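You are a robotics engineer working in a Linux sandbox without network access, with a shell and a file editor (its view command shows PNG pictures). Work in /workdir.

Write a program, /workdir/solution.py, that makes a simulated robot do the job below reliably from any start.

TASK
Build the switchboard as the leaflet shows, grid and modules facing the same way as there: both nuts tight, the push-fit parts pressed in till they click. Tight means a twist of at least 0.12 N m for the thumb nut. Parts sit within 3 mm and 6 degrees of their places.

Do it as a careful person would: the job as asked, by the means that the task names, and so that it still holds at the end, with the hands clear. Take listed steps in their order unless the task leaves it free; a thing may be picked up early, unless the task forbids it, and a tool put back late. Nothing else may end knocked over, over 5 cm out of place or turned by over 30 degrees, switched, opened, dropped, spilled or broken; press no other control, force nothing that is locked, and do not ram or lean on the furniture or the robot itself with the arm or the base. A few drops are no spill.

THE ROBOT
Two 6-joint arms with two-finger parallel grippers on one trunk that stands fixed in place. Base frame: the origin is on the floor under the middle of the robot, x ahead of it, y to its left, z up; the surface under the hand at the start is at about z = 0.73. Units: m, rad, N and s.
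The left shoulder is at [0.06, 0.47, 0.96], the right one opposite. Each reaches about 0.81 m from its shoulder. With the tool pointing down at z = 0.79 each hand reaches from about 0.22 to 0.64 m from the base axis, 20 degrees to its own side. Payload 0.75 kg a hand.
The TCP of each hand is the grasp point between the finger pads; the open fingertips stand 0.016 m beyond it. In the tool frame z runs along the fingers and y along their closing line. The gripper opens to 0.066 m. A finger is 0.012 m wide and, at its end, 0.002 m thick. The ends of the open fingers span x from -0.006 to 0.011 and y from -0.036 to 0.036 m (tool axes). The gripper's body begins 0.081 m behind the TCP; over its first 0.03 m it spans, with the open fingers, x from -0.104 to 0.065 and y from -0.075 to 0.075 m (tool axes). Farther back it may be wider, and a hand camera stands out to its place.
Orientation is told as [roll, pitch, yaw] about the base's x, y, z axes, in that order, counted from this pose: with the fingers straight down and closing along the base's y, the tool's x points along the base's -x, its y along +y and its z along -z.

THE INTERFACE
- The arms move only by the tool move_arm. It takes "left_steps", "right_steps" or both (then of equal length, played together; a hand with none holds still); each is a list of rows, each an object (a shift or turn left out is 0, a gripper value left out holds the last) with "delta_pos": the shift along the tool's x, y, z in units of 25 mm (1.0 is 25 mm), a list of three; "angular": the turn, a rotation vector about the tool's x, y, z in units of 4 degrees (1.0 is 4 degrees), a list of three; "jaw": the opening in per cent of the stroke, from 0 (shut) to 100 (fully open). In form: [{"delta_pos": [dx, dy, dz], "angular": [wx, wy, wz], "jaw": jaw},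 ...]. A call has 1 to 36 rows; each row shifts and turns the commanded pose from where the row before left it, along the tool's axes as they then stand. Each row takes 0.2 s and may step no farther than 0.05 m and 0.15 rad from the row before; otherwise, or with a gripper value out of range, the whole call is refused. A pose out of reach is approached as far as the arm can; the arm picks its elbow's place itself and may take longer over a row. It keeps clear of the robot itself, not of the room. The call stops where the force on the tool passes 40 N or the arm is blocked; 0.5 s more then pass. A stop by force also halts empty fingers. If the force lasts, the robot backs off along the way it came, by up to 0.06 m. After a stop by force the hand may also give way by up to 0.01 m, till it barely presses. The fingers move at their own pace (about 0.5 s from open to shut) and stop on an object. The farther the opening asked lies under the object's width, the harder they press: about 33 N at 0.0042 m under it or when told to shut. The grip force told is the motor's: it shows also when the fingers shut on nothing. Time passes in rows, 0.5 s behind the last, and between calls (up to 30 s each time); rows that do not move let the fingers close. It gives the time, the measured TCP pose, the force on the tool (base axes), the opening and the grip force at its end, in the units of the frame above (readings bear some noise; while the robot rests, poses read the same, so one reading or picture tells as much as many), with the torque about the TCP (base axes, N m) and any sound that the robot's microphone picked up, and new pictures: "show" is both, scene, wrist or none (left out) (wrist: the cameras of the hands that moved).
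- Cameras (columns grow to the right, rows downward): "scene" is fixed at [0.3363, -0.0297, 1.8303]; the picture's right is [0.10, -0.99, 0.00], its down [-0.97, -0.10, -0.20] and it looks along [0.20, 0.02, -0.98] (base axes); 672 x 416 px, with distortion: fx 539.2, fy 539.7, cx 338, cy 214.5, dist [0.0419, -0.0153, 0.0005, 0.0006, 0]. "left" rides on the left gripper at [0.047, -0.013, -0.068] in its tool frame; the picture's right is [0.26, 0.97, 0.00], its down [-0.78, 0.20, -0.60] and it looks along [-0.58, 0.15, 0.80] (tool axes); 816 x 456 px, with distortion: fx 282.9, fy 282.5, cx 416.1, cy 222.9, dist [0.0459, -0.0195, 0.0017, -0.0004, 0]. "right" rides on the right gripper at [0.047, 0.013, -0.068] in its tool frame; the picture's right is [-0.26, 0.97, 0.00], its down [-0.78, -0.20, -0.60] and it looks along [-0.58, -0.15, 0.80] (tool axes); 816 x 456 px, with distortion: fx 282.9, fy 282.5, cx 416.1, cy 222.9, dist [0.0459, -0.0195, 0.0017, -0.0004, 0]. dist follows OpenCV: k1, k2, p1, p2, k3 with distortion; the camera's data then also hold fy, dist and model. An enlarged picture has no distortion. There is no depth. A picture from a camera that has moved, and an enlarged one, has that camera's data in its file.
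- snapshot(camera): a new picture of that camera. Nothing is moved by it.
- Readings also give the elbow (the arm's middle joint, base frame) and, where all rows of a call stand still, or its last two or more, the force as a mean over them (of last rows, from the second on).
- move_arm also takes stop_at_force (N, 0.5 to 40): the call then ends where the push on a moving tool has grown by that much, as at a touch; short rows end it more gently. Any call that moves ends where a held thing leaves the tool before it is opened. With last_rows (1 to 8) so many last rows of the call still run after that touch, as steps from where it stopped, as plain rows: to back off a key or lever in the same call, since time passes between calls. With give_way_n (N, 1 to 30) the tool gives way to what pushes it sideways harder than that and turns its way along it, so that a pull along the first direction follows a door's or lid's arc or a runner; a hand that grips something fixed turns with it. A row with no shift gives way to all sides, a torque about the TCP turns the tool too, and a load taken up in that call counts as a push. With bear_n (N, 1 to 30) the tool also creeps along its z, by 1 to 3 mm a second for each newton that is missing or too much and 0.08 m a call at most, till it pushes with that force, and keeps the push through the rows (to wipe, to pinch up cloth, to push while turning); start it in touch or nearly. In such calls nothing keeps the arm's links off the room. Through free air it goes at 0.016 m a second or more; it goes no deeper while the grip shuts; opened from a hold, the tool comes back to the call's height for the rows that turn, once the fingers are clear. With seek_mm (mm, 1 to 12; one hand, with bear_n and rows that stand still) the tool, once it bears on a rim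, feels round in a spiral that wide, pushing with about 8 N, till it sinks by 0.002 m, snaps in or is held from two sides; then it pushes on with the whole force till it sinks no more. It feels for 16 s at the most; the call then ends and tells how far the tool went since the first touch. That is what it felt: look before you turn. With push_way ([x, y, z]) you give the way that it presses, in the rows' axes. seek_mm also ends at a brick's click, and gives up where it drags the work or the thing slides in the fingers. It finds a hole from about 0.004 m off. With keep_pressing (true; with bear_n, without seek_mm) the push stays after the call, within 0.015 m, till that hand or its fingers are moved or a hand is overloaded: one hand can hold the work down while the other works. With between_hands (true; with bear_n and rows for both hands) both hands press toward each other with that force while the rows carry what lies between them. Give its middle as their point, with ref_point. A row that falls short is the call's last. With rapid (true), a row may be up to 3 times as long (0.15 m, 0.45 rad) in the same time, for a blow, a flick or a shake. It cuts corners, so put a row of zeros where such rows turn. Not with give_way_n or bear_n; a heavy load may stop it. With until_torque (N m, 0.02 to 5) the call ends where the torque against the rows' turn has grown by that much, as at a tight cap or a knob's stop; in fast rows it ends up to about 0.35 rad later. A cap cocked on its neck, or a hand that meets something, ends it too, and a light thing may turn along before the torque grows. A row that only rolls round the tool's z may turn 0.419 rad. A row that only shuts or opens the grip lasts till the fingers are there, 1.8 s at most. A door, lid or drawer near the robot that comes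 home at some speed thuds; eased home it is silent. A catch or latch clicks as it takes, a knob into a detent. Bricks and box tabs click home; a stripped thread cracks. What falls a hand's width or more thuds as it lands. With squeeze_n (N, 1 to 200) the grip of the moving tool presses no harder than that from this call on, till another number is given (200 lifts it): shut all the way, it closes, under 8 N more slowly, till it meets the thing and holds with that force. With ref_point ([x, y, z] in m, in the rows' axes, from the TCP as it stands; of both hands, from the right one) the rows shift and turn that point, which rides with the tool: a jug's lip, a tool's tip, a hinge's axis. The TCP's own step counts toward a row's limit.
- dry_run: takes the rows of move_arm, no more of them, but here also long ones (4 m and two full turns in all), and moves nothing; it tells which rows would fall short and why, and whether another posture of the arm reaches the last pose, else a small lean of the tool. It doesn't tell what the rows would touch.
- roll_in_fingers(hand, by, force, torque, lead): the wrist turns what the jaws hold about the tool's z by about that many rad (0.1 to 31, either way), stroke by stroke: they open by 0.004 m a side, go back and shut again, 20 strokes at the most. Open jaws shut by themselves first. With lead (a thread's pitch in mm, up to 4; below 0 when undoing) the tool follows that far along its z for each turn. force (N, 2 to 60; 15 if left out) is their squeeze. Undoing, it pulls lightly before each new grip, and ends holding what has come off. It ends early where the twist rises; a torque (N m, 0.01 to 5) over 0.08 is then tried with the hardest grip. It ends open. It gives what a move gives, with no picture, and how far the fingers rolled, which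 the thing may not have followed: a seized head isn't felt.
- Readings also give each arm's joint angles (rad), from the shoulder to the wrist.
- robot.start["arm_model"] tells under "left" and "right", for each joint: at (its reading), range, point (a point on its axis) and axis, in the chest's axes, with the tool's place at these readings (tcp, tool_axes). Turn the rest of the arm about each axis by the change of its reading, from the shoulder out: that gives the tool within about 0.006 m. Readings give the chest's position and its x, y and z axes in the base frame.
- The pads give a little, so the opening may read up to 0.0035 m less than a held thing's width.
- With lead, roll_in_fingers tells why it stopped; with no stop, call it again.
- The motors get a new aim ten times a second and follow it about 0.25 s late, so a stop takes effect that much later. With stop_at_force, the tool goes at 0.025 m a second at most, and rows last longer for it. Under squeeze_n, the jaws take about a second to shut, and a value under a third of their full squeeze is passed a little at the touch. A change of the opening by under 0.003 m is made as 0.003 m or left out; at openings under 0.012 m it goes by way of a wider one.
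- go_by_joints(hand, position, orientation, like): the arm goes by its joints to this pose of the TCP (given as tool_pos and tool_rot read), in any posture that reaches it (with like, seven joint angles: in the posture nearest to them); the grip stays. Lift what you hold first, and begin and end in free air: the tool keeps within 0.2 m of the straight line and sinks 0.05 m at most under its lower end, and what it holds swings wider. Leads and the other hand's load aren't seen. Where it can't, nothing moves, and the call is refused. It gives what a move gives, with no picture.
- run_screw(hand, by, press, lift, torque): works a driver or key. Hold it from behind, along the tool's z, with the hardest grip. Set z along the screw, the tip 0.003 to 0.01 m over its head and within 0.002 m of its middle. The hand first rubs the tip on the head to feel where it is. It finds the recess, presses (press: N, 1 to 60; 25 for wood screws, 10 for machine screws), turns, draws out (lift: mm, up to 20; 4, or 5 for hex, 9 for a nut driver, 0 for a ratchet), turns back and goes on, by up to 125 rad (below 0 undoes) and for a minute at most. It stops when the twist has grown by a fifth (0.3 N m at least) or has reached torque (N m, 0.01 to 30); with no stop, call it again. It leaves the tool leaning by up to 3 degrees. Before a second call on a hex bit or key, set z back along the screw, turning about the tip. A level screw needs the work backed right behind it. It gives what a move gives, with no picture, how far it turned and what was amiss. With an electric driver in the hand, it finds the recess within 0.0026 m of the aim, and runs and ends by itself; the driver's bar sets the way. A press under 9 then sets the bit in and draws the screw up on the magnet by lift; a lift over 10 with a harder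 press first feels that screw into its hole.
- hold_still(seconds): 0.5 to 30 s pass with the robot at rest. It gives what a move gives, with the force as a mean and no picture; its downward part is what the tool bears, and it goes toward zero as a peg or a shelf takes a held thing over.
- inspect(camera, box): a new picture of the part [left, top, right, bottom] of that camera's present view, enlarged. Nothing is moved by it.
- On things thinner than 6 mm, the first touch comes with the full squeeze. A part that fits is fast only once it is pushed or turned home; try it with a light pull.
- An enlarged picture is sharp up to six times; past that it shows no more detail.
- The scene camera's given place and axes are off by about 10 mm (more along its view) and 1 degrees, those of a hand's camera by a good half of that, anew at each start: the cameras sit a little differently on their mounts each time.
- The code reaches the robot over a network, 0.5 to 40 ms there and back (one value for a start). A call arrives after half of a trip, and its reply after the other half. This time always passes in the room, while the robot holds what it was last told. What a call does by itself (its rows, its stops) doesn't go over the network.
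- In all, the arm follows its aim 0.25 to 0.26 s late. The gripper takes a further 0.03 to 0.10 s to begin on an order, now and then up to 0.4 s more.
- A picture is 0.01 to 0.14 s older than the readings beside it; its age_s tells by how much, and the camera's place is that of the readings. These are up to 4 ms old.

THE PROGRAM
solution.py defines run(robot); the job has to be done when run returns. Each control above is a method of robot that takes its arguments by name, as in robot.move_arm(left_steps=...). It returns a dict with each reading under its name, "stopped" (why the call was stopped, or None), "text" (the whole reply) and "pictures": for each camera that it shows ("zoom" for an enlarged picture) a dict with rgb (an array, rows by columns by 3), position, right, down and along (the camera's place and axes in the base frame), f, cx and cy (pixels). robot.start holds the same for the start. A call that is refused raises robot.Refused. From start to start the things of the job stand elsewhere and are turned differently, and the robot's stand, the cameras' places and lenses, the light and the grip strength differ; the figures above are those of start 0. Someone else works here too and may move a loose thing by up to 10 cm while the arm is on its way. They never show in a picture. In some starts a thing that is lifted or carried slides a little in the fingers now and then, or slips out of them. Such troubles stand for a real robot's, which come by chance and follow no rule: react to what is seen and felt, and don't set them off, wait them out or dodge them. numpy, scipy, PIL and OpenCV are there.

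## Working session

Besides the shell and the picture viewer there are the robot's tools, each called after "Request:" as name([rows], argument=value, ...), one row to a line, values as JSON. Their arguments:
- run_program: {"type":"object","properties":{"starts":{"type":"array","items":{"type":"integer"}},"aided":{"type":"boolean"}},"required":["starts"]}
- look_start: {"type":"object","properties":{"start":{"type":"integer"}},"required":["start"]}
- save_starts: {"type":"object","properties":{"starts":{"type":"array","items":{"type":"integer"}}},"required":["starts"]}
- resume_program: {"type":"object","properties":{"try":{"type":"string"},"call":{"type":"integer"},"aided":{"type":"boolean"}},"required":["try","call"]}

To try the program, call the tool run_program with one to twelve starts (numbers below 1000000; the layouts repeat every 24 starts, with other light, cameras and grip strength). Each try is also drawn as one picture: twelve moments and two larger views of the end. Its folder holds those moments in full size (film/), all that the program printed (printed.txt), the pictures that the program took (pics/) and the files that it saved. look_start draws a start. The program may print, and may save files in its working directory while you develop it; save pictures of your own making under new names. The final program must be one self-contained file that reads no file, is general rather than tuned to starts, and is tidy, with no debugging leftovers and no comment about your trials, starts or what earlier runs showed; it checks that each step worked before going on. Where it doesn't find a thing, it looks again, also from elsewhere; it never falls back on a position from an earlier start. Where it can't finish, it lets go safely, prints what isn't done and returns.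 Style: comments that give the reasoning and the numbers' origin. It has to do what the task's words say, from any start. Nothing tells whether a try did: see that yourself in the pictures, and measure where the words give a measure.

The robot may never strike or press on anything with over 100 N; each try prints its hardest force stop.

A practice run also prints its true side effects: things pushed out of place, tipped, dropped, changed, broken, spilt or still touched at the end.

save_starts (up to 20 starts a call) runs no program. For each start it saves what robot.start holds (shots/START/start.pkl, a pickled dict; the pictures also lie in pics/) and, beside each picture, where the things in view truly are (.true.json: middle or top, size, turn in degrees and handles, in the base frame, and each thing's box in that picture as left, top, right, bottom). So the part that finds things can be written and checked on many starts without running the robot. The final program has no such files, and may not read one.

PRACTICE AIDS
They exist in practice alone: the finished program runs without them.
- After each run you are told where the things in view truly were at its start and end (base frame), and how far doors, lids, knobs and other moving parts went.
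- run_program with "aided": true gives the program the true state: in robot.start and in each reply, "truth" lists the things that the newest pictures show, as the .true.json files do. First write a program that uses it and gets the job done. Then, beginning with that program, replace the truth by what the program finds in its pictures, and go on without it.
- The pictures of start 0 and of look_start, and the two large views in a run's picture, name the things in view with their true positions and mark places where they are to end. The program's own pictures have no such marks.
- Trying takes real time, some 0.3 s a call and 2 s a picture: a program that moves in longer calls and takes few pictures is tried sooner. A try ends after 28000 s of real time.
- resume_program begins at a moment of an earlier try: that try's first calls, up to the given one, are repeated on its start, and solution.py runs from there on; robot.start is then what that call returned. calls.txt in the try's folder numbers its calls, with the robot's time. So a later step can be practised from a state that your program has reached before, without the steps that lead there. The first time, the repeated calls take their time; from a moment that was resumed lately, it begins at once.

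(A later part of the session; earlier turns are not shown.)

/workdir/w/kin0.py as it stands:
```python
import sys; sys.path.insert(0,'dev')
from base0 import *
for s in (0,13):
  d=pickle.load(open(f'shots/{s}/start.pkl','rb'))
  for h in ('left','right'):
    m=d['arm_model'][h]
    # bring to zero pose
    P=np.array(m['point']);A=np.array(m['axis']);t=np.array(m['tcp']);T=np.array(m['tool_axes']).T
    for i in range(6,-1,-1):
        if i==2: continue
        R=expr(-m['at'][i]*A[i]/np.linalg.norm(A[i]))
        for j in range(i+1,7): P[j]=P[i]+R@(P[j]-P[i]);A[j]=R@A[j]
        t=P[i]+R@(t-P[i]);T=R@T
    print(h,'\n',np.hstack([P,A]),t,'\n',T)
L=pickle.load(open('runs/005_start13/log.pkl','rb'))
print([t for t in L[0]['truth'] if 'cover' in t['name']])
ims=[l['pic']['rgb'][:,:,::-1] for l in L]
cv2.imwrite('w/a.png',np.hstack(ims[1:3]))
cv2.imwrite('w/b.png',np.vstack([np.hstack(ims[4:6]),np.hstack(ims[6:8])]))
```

View /workdir/w/a.png

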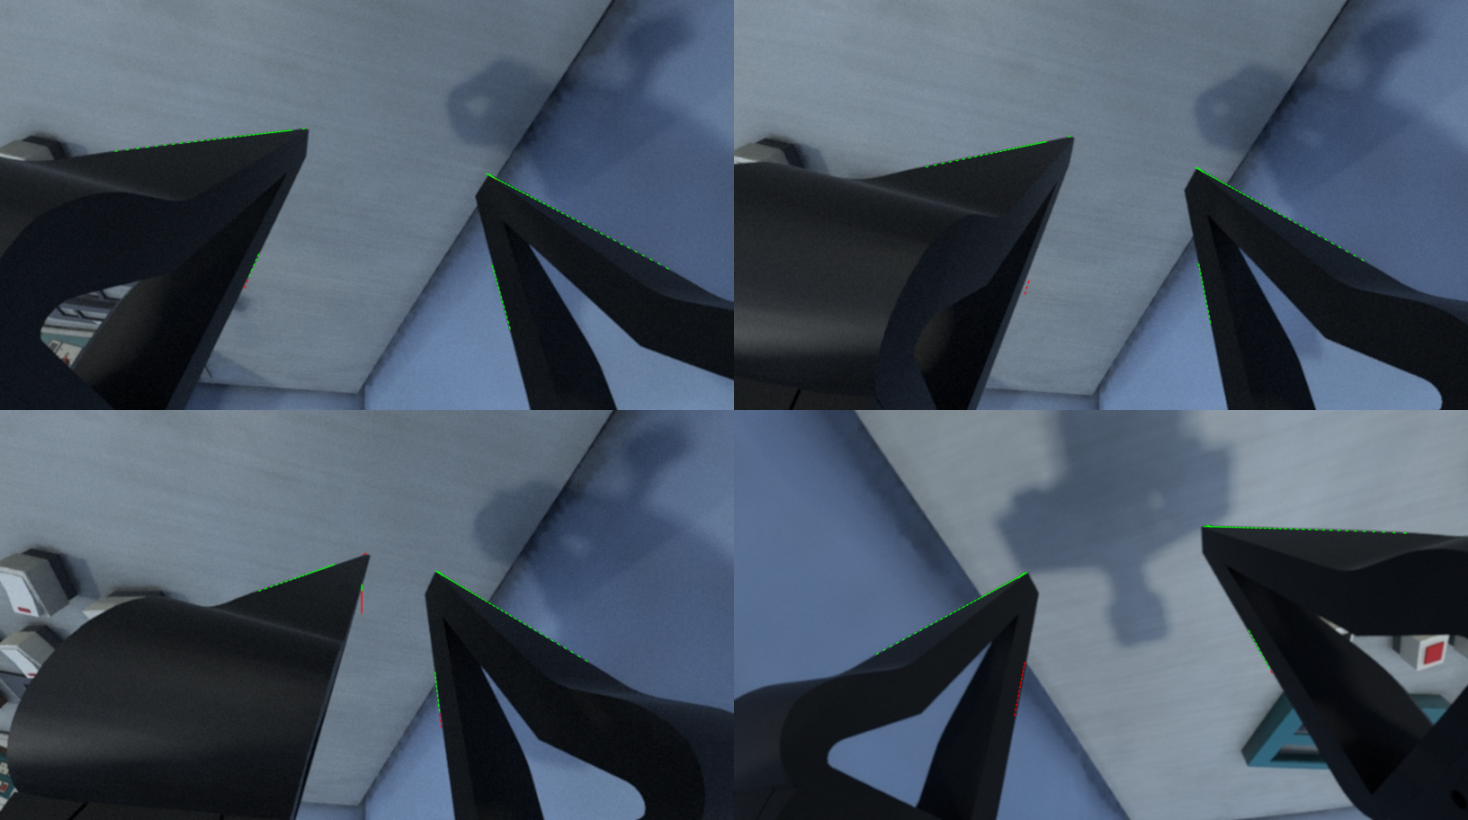

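```bash
cd /workdir && ls -la . src dev w runs
```

```text
.:
total 48
drwxr-xr-x  9 agent agent 4096 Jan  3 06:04 .
drwxr-xr-x 22 root  root  4096 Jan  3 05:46 ..
drwxr-xr-x  2 agent agent 4096 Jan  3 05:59 dev
drwxr-xr-x  2 agent agent 4096 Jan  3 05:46 pics
drwxr-xr-x 12 agent agent 4096 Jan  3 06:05 runs
drwxr-xr-x 26 agent agent 4096 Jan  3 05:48 shots
-rw-r--r--  1 agent agent 5349 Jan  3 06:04 solution.py
drwxr-xr-x  2 agent agent 4096 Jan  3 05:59 src
drwxr-xr-x  3 agent agent 4096 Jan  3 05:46 start0
drwxr-xr-x  2 agent agent 4096 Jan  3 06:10 w

dev:
total 24
drwxr-xr-x 2 agent agent 4096 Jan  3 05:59 .
drwxr-xr-x 9 agent agent 4096 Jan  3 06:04 ..
-rw-r--r-- 1 agent agent 2545 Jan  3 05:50 base0.py
-rw-r--r-- 1 agent agent 4506 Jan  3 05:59 geo.py
-rw-r--r-- 1 agent agent 1597 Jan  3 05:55 kin0.py

runs:
total 48
drwxr-xr-x 12 agent agent 4096 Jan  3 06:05 .
drwxr-xr-x  9 agent agent 4096 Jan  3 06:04 ..
drwxr-xr-x  3 agent agent 4096 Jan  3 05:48 002_start1
drwxr-xr-x  4 agent agent 4096 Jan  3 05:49 004_start5
drwxr-xr-x  4 agent agent 4096 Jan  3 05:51 005_start13
drwxr-xr-x  4 agent agent 4096 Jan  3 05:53 006_start13
drwxr-xr-x  4 agent agent 4096 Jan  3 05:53 006_start16
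drwxr-xr-x  4 agent agent 4096 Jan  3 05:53 006_start19
drwxr-xr-x  4 agent agent 4096 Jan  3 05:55 007_start13
drwxr-xr-x  4 agent agent 4096 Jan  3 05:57 008_start3
drwxr-xr-x  4 agent agent 4096 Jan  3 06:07 009_start0
drwxr-xr-x  4 agent agent 4096 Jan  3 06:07 009_start8

src:
total 36
drwxr-xr-x 2 agent agent  4096 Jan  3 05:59 .
drwxr-xr-x 9 agent agent  4096 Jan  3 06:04 ..
-rw-r--r-- 1 agent agent  1867 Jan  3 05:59 00_head.py
-rw-r--r-- 1 agent agent  5402 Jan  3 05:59 10_shape.py
-rw-r--r-- 1 agent agent 12332 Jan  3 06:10 20_vision.py

w:
total 184772
drwxr-xr-x 2 agent agent      4096 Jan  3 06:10 .
drwxr-xr-x 9 agent agent      4096 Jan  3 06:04 ..
-rw-r--r-- 1 agent agent      8336 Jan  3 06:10 F.pkl
-rw-r--r-- 1 agent agent      2865 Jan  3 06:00 P.pkl
-rw-r--r-- 1 agent agent   1355506 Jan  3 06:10 a.png
-rw-r--r-- 1 agent agent   1639728 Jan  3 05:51 b.png
-rw-r--r-- 1 agent agent      3691 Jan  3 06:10 fing.py
-rw-r--r-- 1 agent agent      2264 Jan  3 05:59 geo1.py
-rw-r--r-- 1 agent agent      4654 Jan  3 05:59 geo2.py
-rw-r--r-- 1 agent agent       669 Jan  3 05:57 j.py
-rw-r--r-- 1 agent agent       827 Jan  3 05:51 kin0.py
-rw-r--r-- 1 agent agent       207 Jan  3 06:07 lib.py
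-rw-r--r-- 1 agent agent   2322069 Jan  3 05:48 m0.png
-rw-r--r-- 1 agent agent   2394412 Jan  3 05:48 m1.png
-rw-r--r-- 1 agent agent   2544765 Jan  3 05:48 m2.png
-rw-r--r-- 1 agent agent   2491324 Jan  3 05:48 m3.png
-rw-r--r-- 1 agent agent       583 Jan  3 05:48 mont.py
-rw-r--r-- 1 agent agent      1160 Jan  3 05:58 rect.py
-rw-r--r-- 1 agent agent       892 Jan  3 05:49 stats.py
-rw-r--r-- 1 agent agent       893 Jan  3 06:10 tri.py
-rw-r--r-- 1 agent agent     65194 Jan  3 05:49 truth_starts.json
-rw-r--r-- 1 agent agent 176307948 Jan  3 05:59 views.pkl
```

```bash
cd /workdir && cat src/00_head.py src/10_shape.py src/20_vision.py
```

```text
"""Builds the switchboard."""
import itertools

import cv2
import numpy as np
from scipy.spatial import ConvexHull
from scipy.spatial.transform import Rotation

MM = 0.001
DEG = np.pi / 180
TABLE = 0.73  # height of the table top, from the task
UP = np.array([0.0, 0.0, 1.0])


# --------------------------------------------------------------------------------------
# Poses are 4 x 4 matrices; a twist is (shift, rotation vector) about a named point.
# --------------------------------------------------------------------------------------

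def turn(vector):
    return cv2.Rodrigues(np.asarray(vector, float))[0]


def turn_of(R):
    return Rotation.from_matrix(R[:3, :3]).as_rotvec()


def rx(a):
    c, s = np.cos(a), np.sin(a)
    return np.array([[1.0, 0, 0], [0, c, -s], [0, s, c]])


def ry(a):
    c, s = np.cos(a), np.sin(a)
    return np.array([[c, 0, s], [0, 1.0, 0], [-s, 0, c]])


def rz(a):
    c, s = np.cos(a), np.sin(a)
    return np.array([[c, -s, 0], [s, c, 0], [0, 0, 1.0]])


def pose(p=(0, 0, 0), R=None):
    T = np.eye(4)
    T[:3, 3] = p
    if R is not None:
        T[:3, :3] = R
    return T


def inv(T):
    return pose(-T[:3, :3].T @ T[:3, 3], T[:3, :3].T)


def apply(T, points):
    return np.asarray(points, float) @ T[:3, :3].T + T[:3, 3]


def raised(T, dz):
    return pose(UP * dz) @ T


def twist_pose(twist, about):
    R = turn(twist[3:])
    return pose(about + twist[:3] - R @ about, R)


def twist_of(D, about):
    return np.r_[apply(D, about) - about, turn_of(D)]


def yaw_of(T):
    return np.arctan2(T[1, 0] - T[0, 1], T[0, 0] + T[1, 1])


def tilt_of(T):
    return np.arccos(np.clip(T[2, 2], -1, 1))


def wrap(angle, period=2 * np.pi):
    return (angle + period / 2) % period - period / 2


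def norm(v):
    return np.linalg.norm(v, axis=-1)


def unit(v):
    return v / np.maximum(norm(v), 1e-12)[..., None]


# --------------------------------------------------------------------------------------
# Shapes: unions of convex solids that can be ray-cast and whose edges can be looked for.
# --------------------------------------------------------------------------------------

class Solid:
    """A convex solid. `lines` are its straight edges, `rings` its round ones."""

    def __init__(self, corners, colour, lines=(), rings=()):
        self.corners = np.array(corners, float) * MM
        self.planes = np.unique(ConvexHull(self.corners).equations.round(7), axis=0)
        self.colour = colour
        self.lines = np.array(lines, float).reshape(-1, 2, 3) * MM
        self.rings = np.array(rings, float).reshape(-1, 4) * MM


def prism(outline, z0, z1, colour):
    top = [(x, y, z1) for x, y in outline]
    return Solid(top + [(x, y, z0) for x, y in outline], colour, list(zip(top, top[1:] + top[:1])))


def box(x, y, wide, deep, z0, z1, colour, bevel=0.0, corner=0.0):
    """A rounded edge shows 0.29 of its radius inside of both its faces."""
    def ring(z, inset):
        return [(x + a * (wide / 2 - inset), y + b * (deep / 2 - inset), z)
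                for a, b in ((-1, -1), (1, -1), (1, 1), (-1, 1))]
    cut = 0.29 * bevel
    lines = list(zip(ring(z0, 0.29 * corner), ring(z1, 0.29 * corner)))
    for level in ring(z0 + cut, cut), ring(z1 - cut, cut):
        lines += zip(level, level[1:] + level[:1])
    return Solid(ring(z0, 0) + ring(z1, 0), colour, lines)


def cylinder(x, y, across, z0, z1, colour, bevel=0.0):
    angles = np.arange(16) * np.pi / 8
    r, cut = across / 2, 0.29 * bevel
    corners = [(x + r * np.cos(a), y + r * np.sin(a), z) for a in angles for z in (z0, z1)]
    rings = [(x, y, z1 - cut, r - cut)] + ([(x, y, z0 + cut, r - cut)] if z1 - z0 > 0.5 else [])
    solid = Solid(corners, colour, rings=rings)
    solid.barrel = np.array([x, y, z0 + bevel, z1 - bevel, r]) * MM
    return solid


class Shape:
    def __init__(self, solids, spacing):
        self.solids = solids
        self.planes = np.vstack([s.planes for s in solids])
        self.first = np.cumsum([0] + [len(s.planes) for s in solids])[:-1]
        self.owner = np.repeat(np.arange(len(solids)), [len(s.planes) for s in solids])
        self.colours = np.array([s.colour for s in solids], float)
        corners = np.vstack([s.corners for s in solids])
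        self.low, self.high = corners.min(0), corners.max(0)
        self.middle = (self.low + self.high) / 2
        self.radius = norm(corners - self.middle).max()
        self.hull = corners[ConvexHull(corners).vertices]
        self.spacing = spacing * MM
        self.barrels = [s.barrel for s in solids if len(s.rings) == 2 and s.barrel[3] - s.barrel[2] > 3 * MM]
        points, ways = [np.zeros((0, 3))], [np.zeros((0, 3))]
        for solid in solids:
            for a, b in solid.lines:
                length = norm(b - a)
                if length > 2.6 * MM:
                    n = max(2, round(length / self.spacing + 0.01))
                    rim = min(0.25, 1.0 * MM / length)  # corners are rounded: keep off them
                    share = rim + (1 - 2 * rim) * (np.arange(n) + 0.5) / n
                    points.append(a + np.outer(share, b - a))
                    ways.append(np.tile((b - a) / length, (n, 1)))
            for x, y, z, r in solid.rings:
                n = max(8, round(2 * np.pi * r / min(self.spacing, 2 * MM)))
                c, s = np.cos(np.arange(n) * 2 * np.pi / n), np.sin(np.arange(n) * 2 * np.pi / n)
                points.append(np.c_[x + r * c, y + r * s, np.full(n, z)])
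                ways.append(np.c_[-s, c, np.zeros(n)])
        self.points, self.ways = np.vstack(points), np.vstack(ways)

    def edges(self, eye):
        """Edge points with their directions; a cylinder's outline depends on the eye."""
        points, ways = [self.points], [self.ways]
        for x, y, z0, z1, r in self.barrels:
            away = eye[:2] - (x, y)
            spread = np.arccos(min(1.0, r / max(norm(away), 1e-9)))
            n = max(2, round((z1 - z0) / min(self.spacing, 2 * MM)))
            z = z0 + (z1 - z0) * (np.arange(n) + 0.5) / n
            for a in np.arctan2(away[1], away[0]) + np.array([-spread, spread]):
                points.append(np.c_[np.tile((x + r * np.cos(a), y + r * np.sin(a)), (n, 1)), z])
                ways.append(np.tile(UP, (n, 1)))
        return np.vstack(points), np.vstack(ways)

    def cast(self, eye, rays):
        """Distance, colour and normal where each ray first meets the shape."""
        slope = rays @ self.planes[:, :3].T
        slope[np.abs(slope) < 1e-9] = 1e-9
        t = -(self.planes[:, :3] @ eye + self.planes[:, 3]) / slope
        entries = np.where(slope < 0, t, -np.inf)
        enter = np.maximum.reduceat(entries, self.first, axis=1)
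        leave = np.minimum.reduceat(np.where(slope > 0, t, np.inf), self.first, axis=1)
        enter[(enter > leave) | (enter < 0)] = np.inf
        solid = enter.argmin(1)
        face = np.where(self.owner == solid[:, None], entries, -np.inf).argmax(1)
        return enter.min(1), self.colours[solid], self.planes[face, :3]

    def distance(self, points):
        """How far each point is outside the shape at least; below 0 inside."""
        beyond = points @ self.planes[:, :3].T + self.planes[:, 3]
        return np.maximum.reduceat(beyond, self.first, axis=1).min(1)


# --------------------------------------------------------------------------------------
# Seeing: a body is a (shape, pose) pair; its edges are looked for where it should be.
# --------------------------------------------------------------------------------------

class Picture:
    def __init__(self, data):
        self.rgb = data["rgb"].astype(np.float32)
        self.size = np.array(self.rgb.shape[1::-1])
        self.f = np.array([data["f"], data.get("fy", data["f"])])
        self.centre = np.array([data["cx"], data["cy"]])
        self.dist = np.array(data.get("dist", np.zeros(5)), float)
        axes = np.array([data["right"], data["down"], data["along"]]).T
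        self.T = pose(data["position"], Rotation.from_matrix(axes).as_matrix())
        self.blurs = {}

    @property
    def eye(self):
        return self.T[:3, 3]

    def project(self, points):
        local = (points - self.eye) @ self.T[:3, :3]
        # The lens polynomial folds back far outside the picture, so it is cut off there.
        x, y = np.moveaxis(local[..., :2] / np.maximum(local[..., 2:], 1e-4), -1, 0)
        k1, k2, p1, p2 = self.dist[:4]
        r2 = np.minimum(x * x + y * y, 3.2)
        grow = 1 + k1 * r2 + k2 * r2 * r2
        cx, cy = np.clip(x, -2, 2), np.clip(y, -2, 2)
        return np.stack([x * grow + 2 * p1 * cx * cy + p2 * (r2 + 2 * cx * cx),
                         y * grow + p1 * (r2 + 2 * cy * cy) + 2 * p2 * cx * cy], -1) * self.f + self.centre

    def rays(self, pixels):
        flat = ((np.asarray(pixels, float) - self.centre) / self.f).reshape(-1, 1, 2)
        flat = cv2.undistortPoints(flat, np.eye(3), self.dist).reshape(-1, 2)
        return unit(np.c_[flat, np.ones(len(flat))]) @ self.T[:3, :3].T

    def inside(self, pixels, margin=2):
        return ((pixels > margin) & (pixels < self.size - 1 - margin)).all(-1)

    def scale(self, point):
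        """Metres to a pixel at this point."""
        return max((point - self.eye) @ self.T[:3, 2], 0.02) / self.f[0]

    def blurred(self, sigma):
        sigma = 2 ** (round(2 * np.log2(sigma)) / 2)
        if sigma not in self.blurs:
            self.blurs[sigma] = cv2.GaussianBlur(self.rgb, (0, 0), sigma)
        return self.blurs[sigma]

    def sample(self, pixels, sigma=0.7):
        """The colours at a table (rows, columns, 2) of pixel places."""
        return cv2.remap(self.blurred(sigma), pixels.astype(np.float32), None, cv2.INTER_LINEAR,
                         borderMode=cv2.BORDER_REPLICATE)


def cast(eye, rays, bodies):
    """Distance, expected colour and index of the body (-1: the table) along each ray."""
    depth = np.where(rays[:, 2] < -0.01, (TABLE - eye[2]) / np.minimum(rays[:, 2], -0.01), 10.0)
    # The table is put 3 mm low so that it cannot swallow a flat part whose pose is a bit off.
    depth += 3 * MM
    colour = np.tile(np.array(TABLE_GREY, float), (len(rays), 1))
    which = np.full(len(rays), -1)
    for i, (shape, T) in enumerate(bodies):
        to = apply(T, shape.middle) - eye
        near = np.flatnonzero(to @ to - np.maximum(rays @ to, 0) ** 2 < shape.radius ** 2)
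        if len(near):
            t, own, normal = shape.cast(apply(inv(T), eye), rays[near] @ T[:3, :3])
            hit = t < depth[near]
            # The light comes from above: upright faces have about 0.65 of a top's brightness.
            shade = 0.65 + 0.35 * (normal[hit] @ T[2, :3])
            depth[near[hit]], colour[near[hit]], which[near[hit]] = t[hit], own[hit] * shade[:, None], i
    return depth, colour, which


class Edges:
    """The edge points of `bodies` that should show in a picture, with the step in colour at each."""

    def __init__(self, picture, bodies, others=(), contrast=0.16):
        self.picture = picture
        eye = picture.eye
        points, ways, owner = [], [], []
        for i, (shape, T) in enumerate(bodies):
            p, w = shape.edges(apply(inv(T), eye))
            points.append(apply(T, p))
            ways.append(w @ T[:3, :3].T)
            owner.append(np.full(len(p), i))
        points, ways, owner = np.vstack(points), np.vstack(ways), np.concatenate(owner)
        across = np.cross(unit(points - eye), ways)
        index = np.flatnonzero(picture.inside(picture.project(points), 4) & (norm(across) > 0.3))
        points, across = points[index], unit(across[index])
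        far = norm(points - eye)
        step = np.maximum(0.5 * MM, 1.2 * far / picture.f[0])
        targets = np.vstack([points + k * across * step[:, None] for k in (-1, 1, 0)])
        depth, colour, which = (a.reshape(3, len(points), *a.shape[1:])
                                for a in cast(eye, unit(targets - eye), list(bodies) + list(others)))
        own = which[:2] == owner[index]
        shown = (depth[2] > far - 1.5 * MM) & own.any(0) & (own | (depth[:2] > far - 4 * MM)).all(0)
        colour, which = colour[:2], which[:2]
        jump = (colour[1] - colour[0]) / (colour.mean(0) + 15)
        # Where a thing meets the table its shadow blurs the edge, so those edges count little.
        foot = (which < 0).any(0) & (points[:, 2] < TABLE + 1.5 * MM)
        keep = shown & (norm(jump) > contrast * np.sqrt(3))
        self.index = index[keep]
        self.points, self.ways, self.owner = points[keep], ways[self.index], owner[self.index]
        self.across, self.jump = across[keep], jump[keep]
        self.beside = np.where(which[0] == owner[index], which[1], which[0])[keep]
        self.weight = np.where(foot[keep], 0.25, 1.0)

    def __len__(self):
        return len(self.points)

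    def placed(self, D):
        """Points, pixels and the edges' normals in the picture, with the bodies moved by D."""
        points = apply(D, self.points)
        pixels = self.picture.project(points)
        along = unit(self.picture.project(points + self.ways @ D[:3, :3].T * 1e-4) - pixels)
        return points, pixels, np.c_[-along[:, 1], along[:, 0]]

    def responses(self, pixels, normals, reach):
        """How well the picture steps as expected (1: fully) at offsets along each normal."""
        pace = max(0.5, reach / 10)
        gap = max(2, round(1.0 / pace))
        offsets = np.arange(-round(reach / pace) - gap, round(reach / pace) + gap + 1) * pace
        line = pixels[:, None] + offsets[:, None] * normals[:, None]
        side = normals[:, None, ::-1] * (1.5, -1.5)
        profile = sum(self.picture.sample(line + k * side, max(0.7, 0.7 * pace)) for k in (-1, 0, 1)) / 3
        rise = (profile[:, 2 * gap:] - profile[:, :-2 * gap]) / (profile.mean(1, keepdims=True) + 15)
        size = norm(self.jump)
        return offsets[gap:-gap], np.einsum("nkc,nc->nk", rise, self.jump / (size * np.minimum(size, 1.0))[:, None])

    def measure(self, D, reach):
        """For each point: how many pixels along its normal the edge is, and how clear it is (0 to 1)."""
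        points, pixels, normals = self.placed(D)
        offsets, response = self.responses(pixels, normals, reach)
        peak = (response[:, 1:-1] >= response[:, :-2]) & (response[:, 1:-1] > response[:, 2:])
        liking = np.minimum(response[:, 1:-1], 0.6) * np.exp(-(offsets[1:-1] / reach) ** 2)
        best = np.where(peak, liking, -9).argmax(1)
        rows = np.arange(len(best))
        a, b, c = (response[rows, best + k] for k in range(3))
        fine = np.clip(0.5 * (a - c) / np.minimum(a - 2 * b + c, -1e-6), -0.5, 0.5)
        clear = np.clip((b - 0.05) / 0.15, 0, 1) * peak[rows, best] * self.picture.inside(pixels)
        return points, normals, offsets[best + 1] + fine * (offsets[1] - offsets[0]), clear

    def slopes(self, points, normals, about):
        """Pixels along each normal for a unit of each part of a twist."""
        pixels = self.picture.project(points)
        shift = np.stack([((self.picture.project(points + e * 1e-5) - pixels) * normals).sum(1) * 1e5
                          for e in np.eye(3)], 1)
        return np.c_[shift, np.cross(points - about, shift)]


class Fit:
    """The motion D that lays edges onto their pictures, the share that agree, and D's certainty."""

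    def __init__(self, edge_sets, about, prior, reach, start=None):
        """`prior`: spreads of the twist about `about`; `reach`: how far off (m) the edges may be."""
        self.D = np.eye(4) if start is None else start
        self.score, self.count, self.info = 0.0, 0, np.zeros((6, 6))
        edge_sets = [e for e in edge_sets if len(e) >= 6]
        if not edge_sets:
            return
        hold = np.diag(1 / np.asarray(prior, float) ** 2)
        reaches = np.array([max(reach / e.picture.scale(about), 3.0) for e in edge_sets])
        base = np.concatenate([e.weight for e in edge_sets])
        last = 0
        while last < 2:
            last += reaches.max() <= 3.0
            J, off, clear, noise = [], [], [], []
            for edges, pixels in zip(edge_sets, reaches):
                points, normals, found, sure = edges.measure(self.D, pixels)
                J.append(edges.slopes(points, normals, about))
                off.append(found)
                clear.append(sure)
                # Edges are found to 0.4 pixels, and the shapes are true to 0.12 mm.
                noise.append(np.maximum(np.hypot(0.4, 0.12 * MM * norm(J[-1][:, :3])), pixels / 8))
            J, off, clear, noise = np.vstack(J), *map(np.concatenate, (off, clear, noise))
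            so_far, change = twist_of(self.D, about), np.zeros(6)
            for width in 6, 4, 3, 2, 2, 2:
                miss = (off - J @ change) / noise
                # Neighbouring points err together: about six count as one measurement.
                weight = base * clear / (1 + (miss / width) ** 2) ** 2 / noise ** 2 / 6
                self.info = J.T @ (J * weight[:, None])
                change = np.linalg.solve(self.info + hold, J.T @ (weight * off) - hold @ so_far)
            self.D = twist_pose(change, about) @ self.D
            reaches = np.maximum(reaches * 0.6, 3.0)
        self.agree = clear * np.exp(-0.5 * (miss / 2.5) ** 2)
        self.count = float(base @ self.agree)
        self.score = self.count / base.sum()


def slide(edges, about, radius, turns=(0.0,), keep=1):
    """Coarse search: the best motions along the table (within `radius`, by these turns) with their scores."""
    picture = edges.picture
    if len(edges) < 6:
        return []
    pace = max(1.0, max(1.2 * MM, radius / 14) / picture.scale(about))
    pick = np.arange(0, len(edges), 1 + len(edges) // 160)
    middle = picture.project(about)
    span = int(np.ceil(radius / picture.scale(about) / pace))
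    placed = [edges.placed(twist_pose(np.r_[0, 0, 0, 0, 0, a], about))[1:] for a in turns]
    extent = min(max(np.abs(p[pick] - middle).max() for p, _ in placed), 2 * picture.size.max())
    half = int(extent / pace) + span + 3
    lattice = middle + pace * np.stack(np.meshgrid(*[np.arange(-half, half + 1)] * 2), -1)
    patch = np.log(picture.sample(lattice, 0.7 * pace) + 15)
    slope = np.concatenate(np.gradient(patch, axis=(1, 0)), 2) * picture.inside(lattice)[..., None]
    slope = slope.reshape(-1, 6)
    shifts = np.array([s for s in itertools.product(range(-span, span + 1), repeat=2) if np.hypot(*s) <= span + 0.5])
    size = norm(edges.jump[pick])
    hue = edges.jump[pick] / (size * np.minimum(size, 1.0))[:, None]
    weight = edges.weight[pick] / edges.weight[pick].sum()
    stride = np.array([1, 2 * half + 1])
    scores = []
    for pixels, normals in placed:
        cells = np.clip(np.round((pixels[pick] - middle) / pace).astype(int) + half, span, 2 * half - span)
        wanted = (normals[pick, :, None] * hue[:, None]).reshape(-1, 6).astype(np.float32)
        response = np.einsum("nkc,nc->nk", slope[(cells @ stride)[:, None] + shifts @ stride], wanted)
        scores.append(weight @ np.clip(response / 0.22, -0.5, 1))
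    scores, found = np.array(scores), []
    for _ in range(keep):
        i, j = np.unravel_index(scores.argmax(), scores.shape)
        ray = picture.rays(middle + pace * shifts[j])[0]
        there = picture.eye + ray * (about[2] - picture.eye[2]) / min(ray[2], -0.05)
        found.append((float(scores[i, j]), twist_pose(np.r_[there - about, 0, 0, turns[i]], about)))
        scores[np.ix_(np.abs(wrap(np.array(turns) - turns[i])) < 25 * DEG, norm(shifts - shifts[j]) < 2.5)] = -1
    return found
```

```bash
cd /workdir && cat dev/geo.py dev/base0.py dev/kin0.py w/lib.py
```

```text
TABLE_GREY=(128,138,151)
WHITE=(178,186,196);DARK=(58,62,74);RED=(158,52,62);BLACK=(38,42,49);BRASS=(180,150,60);WOOD=(100,78,76);SLATE=(62,70,88);TEAL=(47,96,120);BROWN=(115,85,75);STEEL=(160,170,195)
P0=dict(
 case=dict(W=204,D=152,H=34,iw=160,id=132,fl=6,sx=86,sd=6,sh=51,ky=27,ow=68,od=20,kw=63,kd=15,kh=13,tx=30,tw=13,t0=67,t1=75),
 grid=dict(W=194,D=142,H=3.5,ry=34,wd=40.5,w1=20.7,w2=42.8,u0=-62,u1=-36.5,u2=-11,u3=25.5,u4=62,l0=-62,l1=-24.5,l2=24.5,l3=62,hx=86,hd=6.8,rw=100,rd=12,rh=14,tx=30,tw=13,t0=58,t1=66),
 cover=dict(W=201,D=149,H=22,th=3,ww=149,wd=46,ry=34),
 bar=dict(W=60,D=12,H=15,p=12,d=6,h=16),
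 nut=dict(d=16,H=11,b=7),
 knob=dict(d=25,H=14),
 outlet=dict(W=45,D=44,H=30,z=13,bw=41.5,bd=39.5,ay=11,ad=7.5,bx=9.5,by=-8,d=6),
 regulator=dict(W=45,D=44,H=30,z=13,bw=41.5,bd=39.5,r=17,a=55,d0=1.6,d1=3.0,sd=6,sh=38),
 switch=dict(W=23,D=44,H=30,z=13,bw=19.5,bd=39.5,my=14,mw=8,md=3.5,mz=34,rw=17,rd=36),
 pilot=dict(W=23,D=44,H=30,z=13,bw=19.5,bd=39.5,mw=13,md=26,mz=32),
 fuse=dict(W=23,D=44,H=30,z=13,bw=19.5,bd=39.5,mw=13,md=29,mz=33),
)
def make(n,p):
    class A: pass
    a=A();a.__dict__.update(p)
    if n=='case':
        s=[box(0,0,a.W,a.D,0,a.fl,WOOD)]
        for g in (-1,1):
            s+=[box(g*(a.W+a.iw)/4,0,(a.W-a.iw)/2,a.D,0,a.H,WOOD,.5,.5),box(0,g*(a.D+a.id)/4,a.iw,(a.D-a.id)/2,0,a.H,WOOD,.5,.5),cylinder(g*a.sx,0,a.sd,a.H,a.sh,STEEL)]
            s+=[prism([(g*a.tx-a.tw/2,a.t0),(g*a.tx+a.tw/2,a.t0),(g*a.tx,a.t1)],a.H,a.H+.2,WHITE)]
            c=RED if g>0 else BLACK
            for k in (-1,1):
                s+=[box(k*(a.ow+a.kw)/4,g*a.ky,(a.ow-a.kw)/2,a.kd,a.fl,a.kh,c),box(0,g*a.ky+k*(a.od+a.kd)/4,a.kw,(a.od-a.kd)/2,a.fl,a.kh,c)]
        return Shape(s,4)
    if n=='grid':
        s=[box(0,0,a.W,2*a.ry-a.wd,0,a.H,SLATE),box(0,0,a.rw,a.rd,a.H,a.rh,SLATE,.8,.8)]
        for g,row in ((1,[(a.u0,a.w1),(a.u1,a.w1),(a.u2,a.w1),(a.u3,a.w2),(a.u4,a.w1)]),(-1,[(a.l0,a.w1),(a.l1,a.w2),(a.l2,a.w2),(a.l3,a.w1)])):
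            e=a.ry+a.wd/2
            s+=[box(0,g*(e+a.D/2)/2,a.W,a.D/2-e,0,a.H,SLATE)]
            xs=[-a.W/2]+[x+k*w/2 for x,w in row for k in (-1,1)]+[a.W/2]
            s+=[box((x0+x1)/2,g*a.ry,x1-x0,a.wd,0,a.H,SLATE) for x0,x1 in zip(xs[::2],xs[1::2])]
            s+=[cylinder(g*a.hx,0,a.hd,a.H-.1,a.H+.05,BLACK)]
            s+=[prism([(g*a.tx-a.tw/2,a.t0),(g*a.tx+a.tw/2,a.t0),(g*a.tx,a.t1)],a.H,a.H+.2,WHITE)]
        return Shape(s,4)
    if n=='cover':
        z=a.H-a.th;e=a.ry+a.wd/2
        s=[box(0,0,a.ww,2*a.ry-a.wd,z,a.H,TEAL)]
        for g in (-1,1):
            s+=[box(0,g*(e+a.D/2)/2,a.ww,a.D/2-e,z,a.H,TEAL),box(g*(a.W+a.ww)/4,0,(a.W-a.ww)/2,a.D,z,a.H,TEAL,0,3),box(g*(a.W/2-1.25),0,2.5,a.D,0,z,TEAL,0,3),box(0,g*(a.D/2-1.25),a.W-5,2.5,0,z,TEAL)]
        return Shape(s,4)
    if 'bar' in n: return Shape([box(0,0,a.W,a.D,0,a.H,(140,60,68) if 'red' in n else (52,57,68),.5,.5)]+[cylinder(k*a.p,0,a.d,a.H,a.h,BRASS,.4) for k in range(-2,3)],2)
    if n=='nut': return Shape([cylinder(0,0,a.d,0,a.H,BRASS,1.),cylinder(0,0,a.b,a.H-.1,a.H+.05,(70,58,25))],1.2)
    if n=='knob': return Shape([cylinder(0,0,a.d,0,a.H,BROWN,2)],1.5)
    s=[box(0,0,a.W,a.D,a.z,a.H,WHITE,.5,1.5),box(0,0,a.bw,a.bd,0,a.z,DARK,.5,1.)]
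    if n=='outlet': s+=[cylinder(x,y,d,a.H,a.H+.1,BLACK) for x,y,d in ((0,a.ay,a.ad),(a.bx,a.by,a.d),(-a.bx,a.by,a.d))]
    if n=='regulator': s+=[cylinder(a.r*np.sin(k*a.a*DEG),a.r*np.cos(k*a.a*DEG),a.d0+(a.d1-a.d0)*(k+2)/4,a.H,a.H+.1,BLACK) for k in range(-2,3)]+[cylinder(0,0,a.sd,a.H,a.sh,(135,148,175),.8)]
    if n=='switch': s+=[box(0,a.my,a.mw,a.md,a.mz-.4,a.mz,RED),Solid([(x*a.rw/2,y*a.rd/2,z) for x in(-1,1) for y in(-1,1) for z in (a.H,a.H+2.2+1.6*y)],WHITE)]
    if n in('pilot','fuse'): s+=[box(0,0,a.mw,a.md,a.H,a.mz,RED if n=='pilot' else BLACK,.5)]
    return Shape(s,2)
def overlay(pic,edges,D,agree=None,k=1):
    im=cv2.resize(pic.rgb.astype(np.uint8)[:,:,::-1],None,fx=k,fy=k,interpolation=cv2.INTER_CUBIC)
    _,px,nr=edges.placed(D)
    for i,(p,n) in enumerate(zip(px,nr)):
        p=(p+.5)*k-.5;t=np.array([n[1],-n[0]])*1.5
        c=(0,255,0) if agree is None or agree[i]>.5 else (0,0,255)
        if np.abs(p).max()<5000: cv2.line(im,tuple(np.round((p-t)*16).astype(int)),tuple(np.round((p+t)*16).astype(int)),c,1,cv2.LINE_AA,4)
    return im
def tile(ims,n,size=None):
    if size: ims=[cv2.resize(i,size,interpolation=cv2.INTER_AREA) for i in ims]
    ims=list(ims)
    while len(ims)%n: ims.append(ims[0]*0)
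    return np.vstack([np.hstack(ims[i:i+n]) for i in range(0,len(ims),n)])
import numpy as np, cv2, pickle, time
from scipy.spatial.transform import Rotation as Rot
np.set_printoptions(precision=4,suppress=True,linewidth=200)
R0=np.diag([-1.,1,-1])
def rpy(r): return Rot.from_euler('xyz',r).as_matrix()@R0
def down(yaw,roll=0,pitch=0): return rpy(np.radians([roll,pitch,yaw]))
def logr(R): return Rot.from_matrix(R).as_rotvec()
def expr(w): return Rot.from_rotvec(w).as_matrix()
LOG=[]
class Arm:
    def __init__(s,robot,h):
        s.r=robot;s.h=h;s.take(robot.start);s.cp=s.p.copy();s.cR=s.R.copy()
    def take(s,o):
        s.o=o;h=s.h
        s.p=np.array(o[h+'_tool_pos']);s.R=rpy(o[h+'_tool_rot']);s.F=np.array(o[h+'_force']);s.gap=o[h+'_finger_gap'];s.q=np.array(o[h+'_joint angles'])
    def rows(s,p,R,step=0.04,astep=0.14):
        n=max(1,int(np.ceil(max(np.linalg.norm(p-s.cp)/step,np.linalg.norm(logr(s.cR.T@R))/astep))))
        d=(p-s.cp)/n;w=logr(s.cR.T@R)/n;out=[]
        for i in range(n):
            out.append({'delta_pos':list(map(float,s.cR.T@d/0.025)),'angular':list(map(float,np.degrees(w)/4))})
            s.cp=s.cp+d;s.cR=s.cR@expr(w)
        return out
    def go(s,p=None,R=None,jaw=None,wait=0,step=0.04,tag='',**kw):
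        rows=s.rows(s.cp if p is None else np.array(p,float),s.cR if R is None else R,step)+[{'delta_pos':[0,0,0]}]*wait
        if jaw is not None: rows[0]=dict(rows[0],jaw=jaw)
        o=s.r.move_arm(**{s.h+'_steps':rows},**kw);s.take(o);s.say(tag);return o
    def say(s,tag=''):
        print(tag,s.h,'t',s.o['t'],'cmd',s.cp,'err mm',np.round((s.p-s.cp)*1e3,1),'deg',np.round(np.degrees(logr(s.R@s.cR.T)),2),'F',s.F,'gap',s.gap,'q',s.q,s.o['stopped'])
    def snap(s,tag=''):
        o=s.r.snapshot(camera=s.h);LOG.append(dict(tag=tag,h=s.h,pic=o['pictures'][s.h],o={k:v for k,v in s.o.items() if k!='pictures'},cp=s.cp.copy(),cR=s.cR.copy(),truth=o.get('truth')));return o
    def zoom(s,box,tag=''):
        o=s.r.inspect(camera=s.h,box=box);LOG.append(dict(tag=tag,h=s.h,pic=o['pictures']['zoom'],o={k:v for k,v in s.o.items() if k!='pictures'},cp=s.cp.copy(),cR=s.cR.copy(),truth=o.get('truth')));return o
def scene(robot,box=None,tag=''):
    o=robot.snapshot(camera='scene') if box is None else robot.inspect(camera='scene',box=box)
    LOG.append(dict(tag=tag,h='scene',pic=o['pictures']['scene' if box is None else 'zoom'],truth=o.get('truth')));return o
def proj(c,P):
    d=np.asarray(P)-c['position'];z=d@c['along']
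    return np.array([c['cx']+c['f']*(d@c['right'])/z,c['cy']+c['f']*(d@c['down'])/z])
def save(): pickle.dump(LOG,open('log.pkl','wb'))
SG={'left':-1.,'right':1.}
SH={'left':np.array([.06,.47,.96]),'right':np.array([.06,-.47,.96])}
def rz(a): c,s=np.cos(a),np.sin(a);return np.array([[c,-s,0],[s,c,0],[0,0,1.]])
def ry(a): c,s=np.cos(a),np.sin(a);return np.array([[c,0,s],[0,1.,0],[-s,0,c]])
def rx(a): c,s=np.cos(a),np.sin(a);return np.array([[1.,0,0],[0,c,-s],[0,s,c]])
def fk(h,q,jac=False):
    g=SG[h];R1=rz(g*q[0]);R2=R1@ry(q[1]);e=SH[h]+R2@[.05955,0,.3];R3=R2@ry(q[2]);w=e+R3@[0,0,.3]
    R4=R3@rz(g*q[3]);R5=R4@ry(q[4]);R6=R5@rz(g*q[5]);p=w+R6[:,2]*.1997
    if not jac: return p,R6
    ax=np.array([[0,0,g],R1[:,1],R1[:,1],g*R3[:,2],R4[:,1],g*R5[:,2]]);o=np.array([SH[h],SH[h],e,w,w,w])
    return p,R6,np.vstack([np.cross(ax,p-o).T,ax.T])
def ik(h,p,R):
    g=SG[h];w=p-R[:,2]*.1997-SH[h];a=np.arctan2(w[1],w[0]);r=np.hypot(w[0],w[1]);d=np.linalg.norm(w)
    L1=np.hypot(.05955,.3);b=np.arctan2(.05955,.3);c=(d*d-L1*L1-.09)/(2*L1*.3)
    if abs(c)>1: return None
    e=np.arccos(c);q2=np.arctan2(r,w[2])-np.arctan2(.3*np.sin(e),L1+.3*np.cos(e))-b;q3=e+b
    M=(rz(a)@ry(q2+q3)).T@R
    return np.array([g*a,q2,q3,g*np.arctan2(M[1,2],M[0,2]),np.arccos(M[2,2]),g*np.arctan2(M[2,1],-M[2,0])])
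def q6(q): return np.array(q)[[0,1,3,4,5,6]]
import sys
def quiet():
    global print
    f=open('out.txt','w')
    import builtins
    print=lambda *a,**k: builtins.print(*a,**k,file=f,flush=True)
def lean(h,p,yaw,tilt):
    d=np.array(p)-SH[h];a=np.arctan2(d[1],d[0])
    return expr(np.radians(tilt)*np.array([np.sin(a),-np.cos(a),0]))@down(yaw)
def jrows(A,qs):
    out=[]
    for q in qs: out+=A.rows(*fk(A.h,q))
    return out
import pickle,time,copy,sys,glob,json
exec(''.join(open(f).read() for f in ['src/00_head.py','src/10_shape.py','src/20_vision.py','dev/geo.py']))
np.set_printoptions(precision=2,suppress=True,linewidth=200)
```

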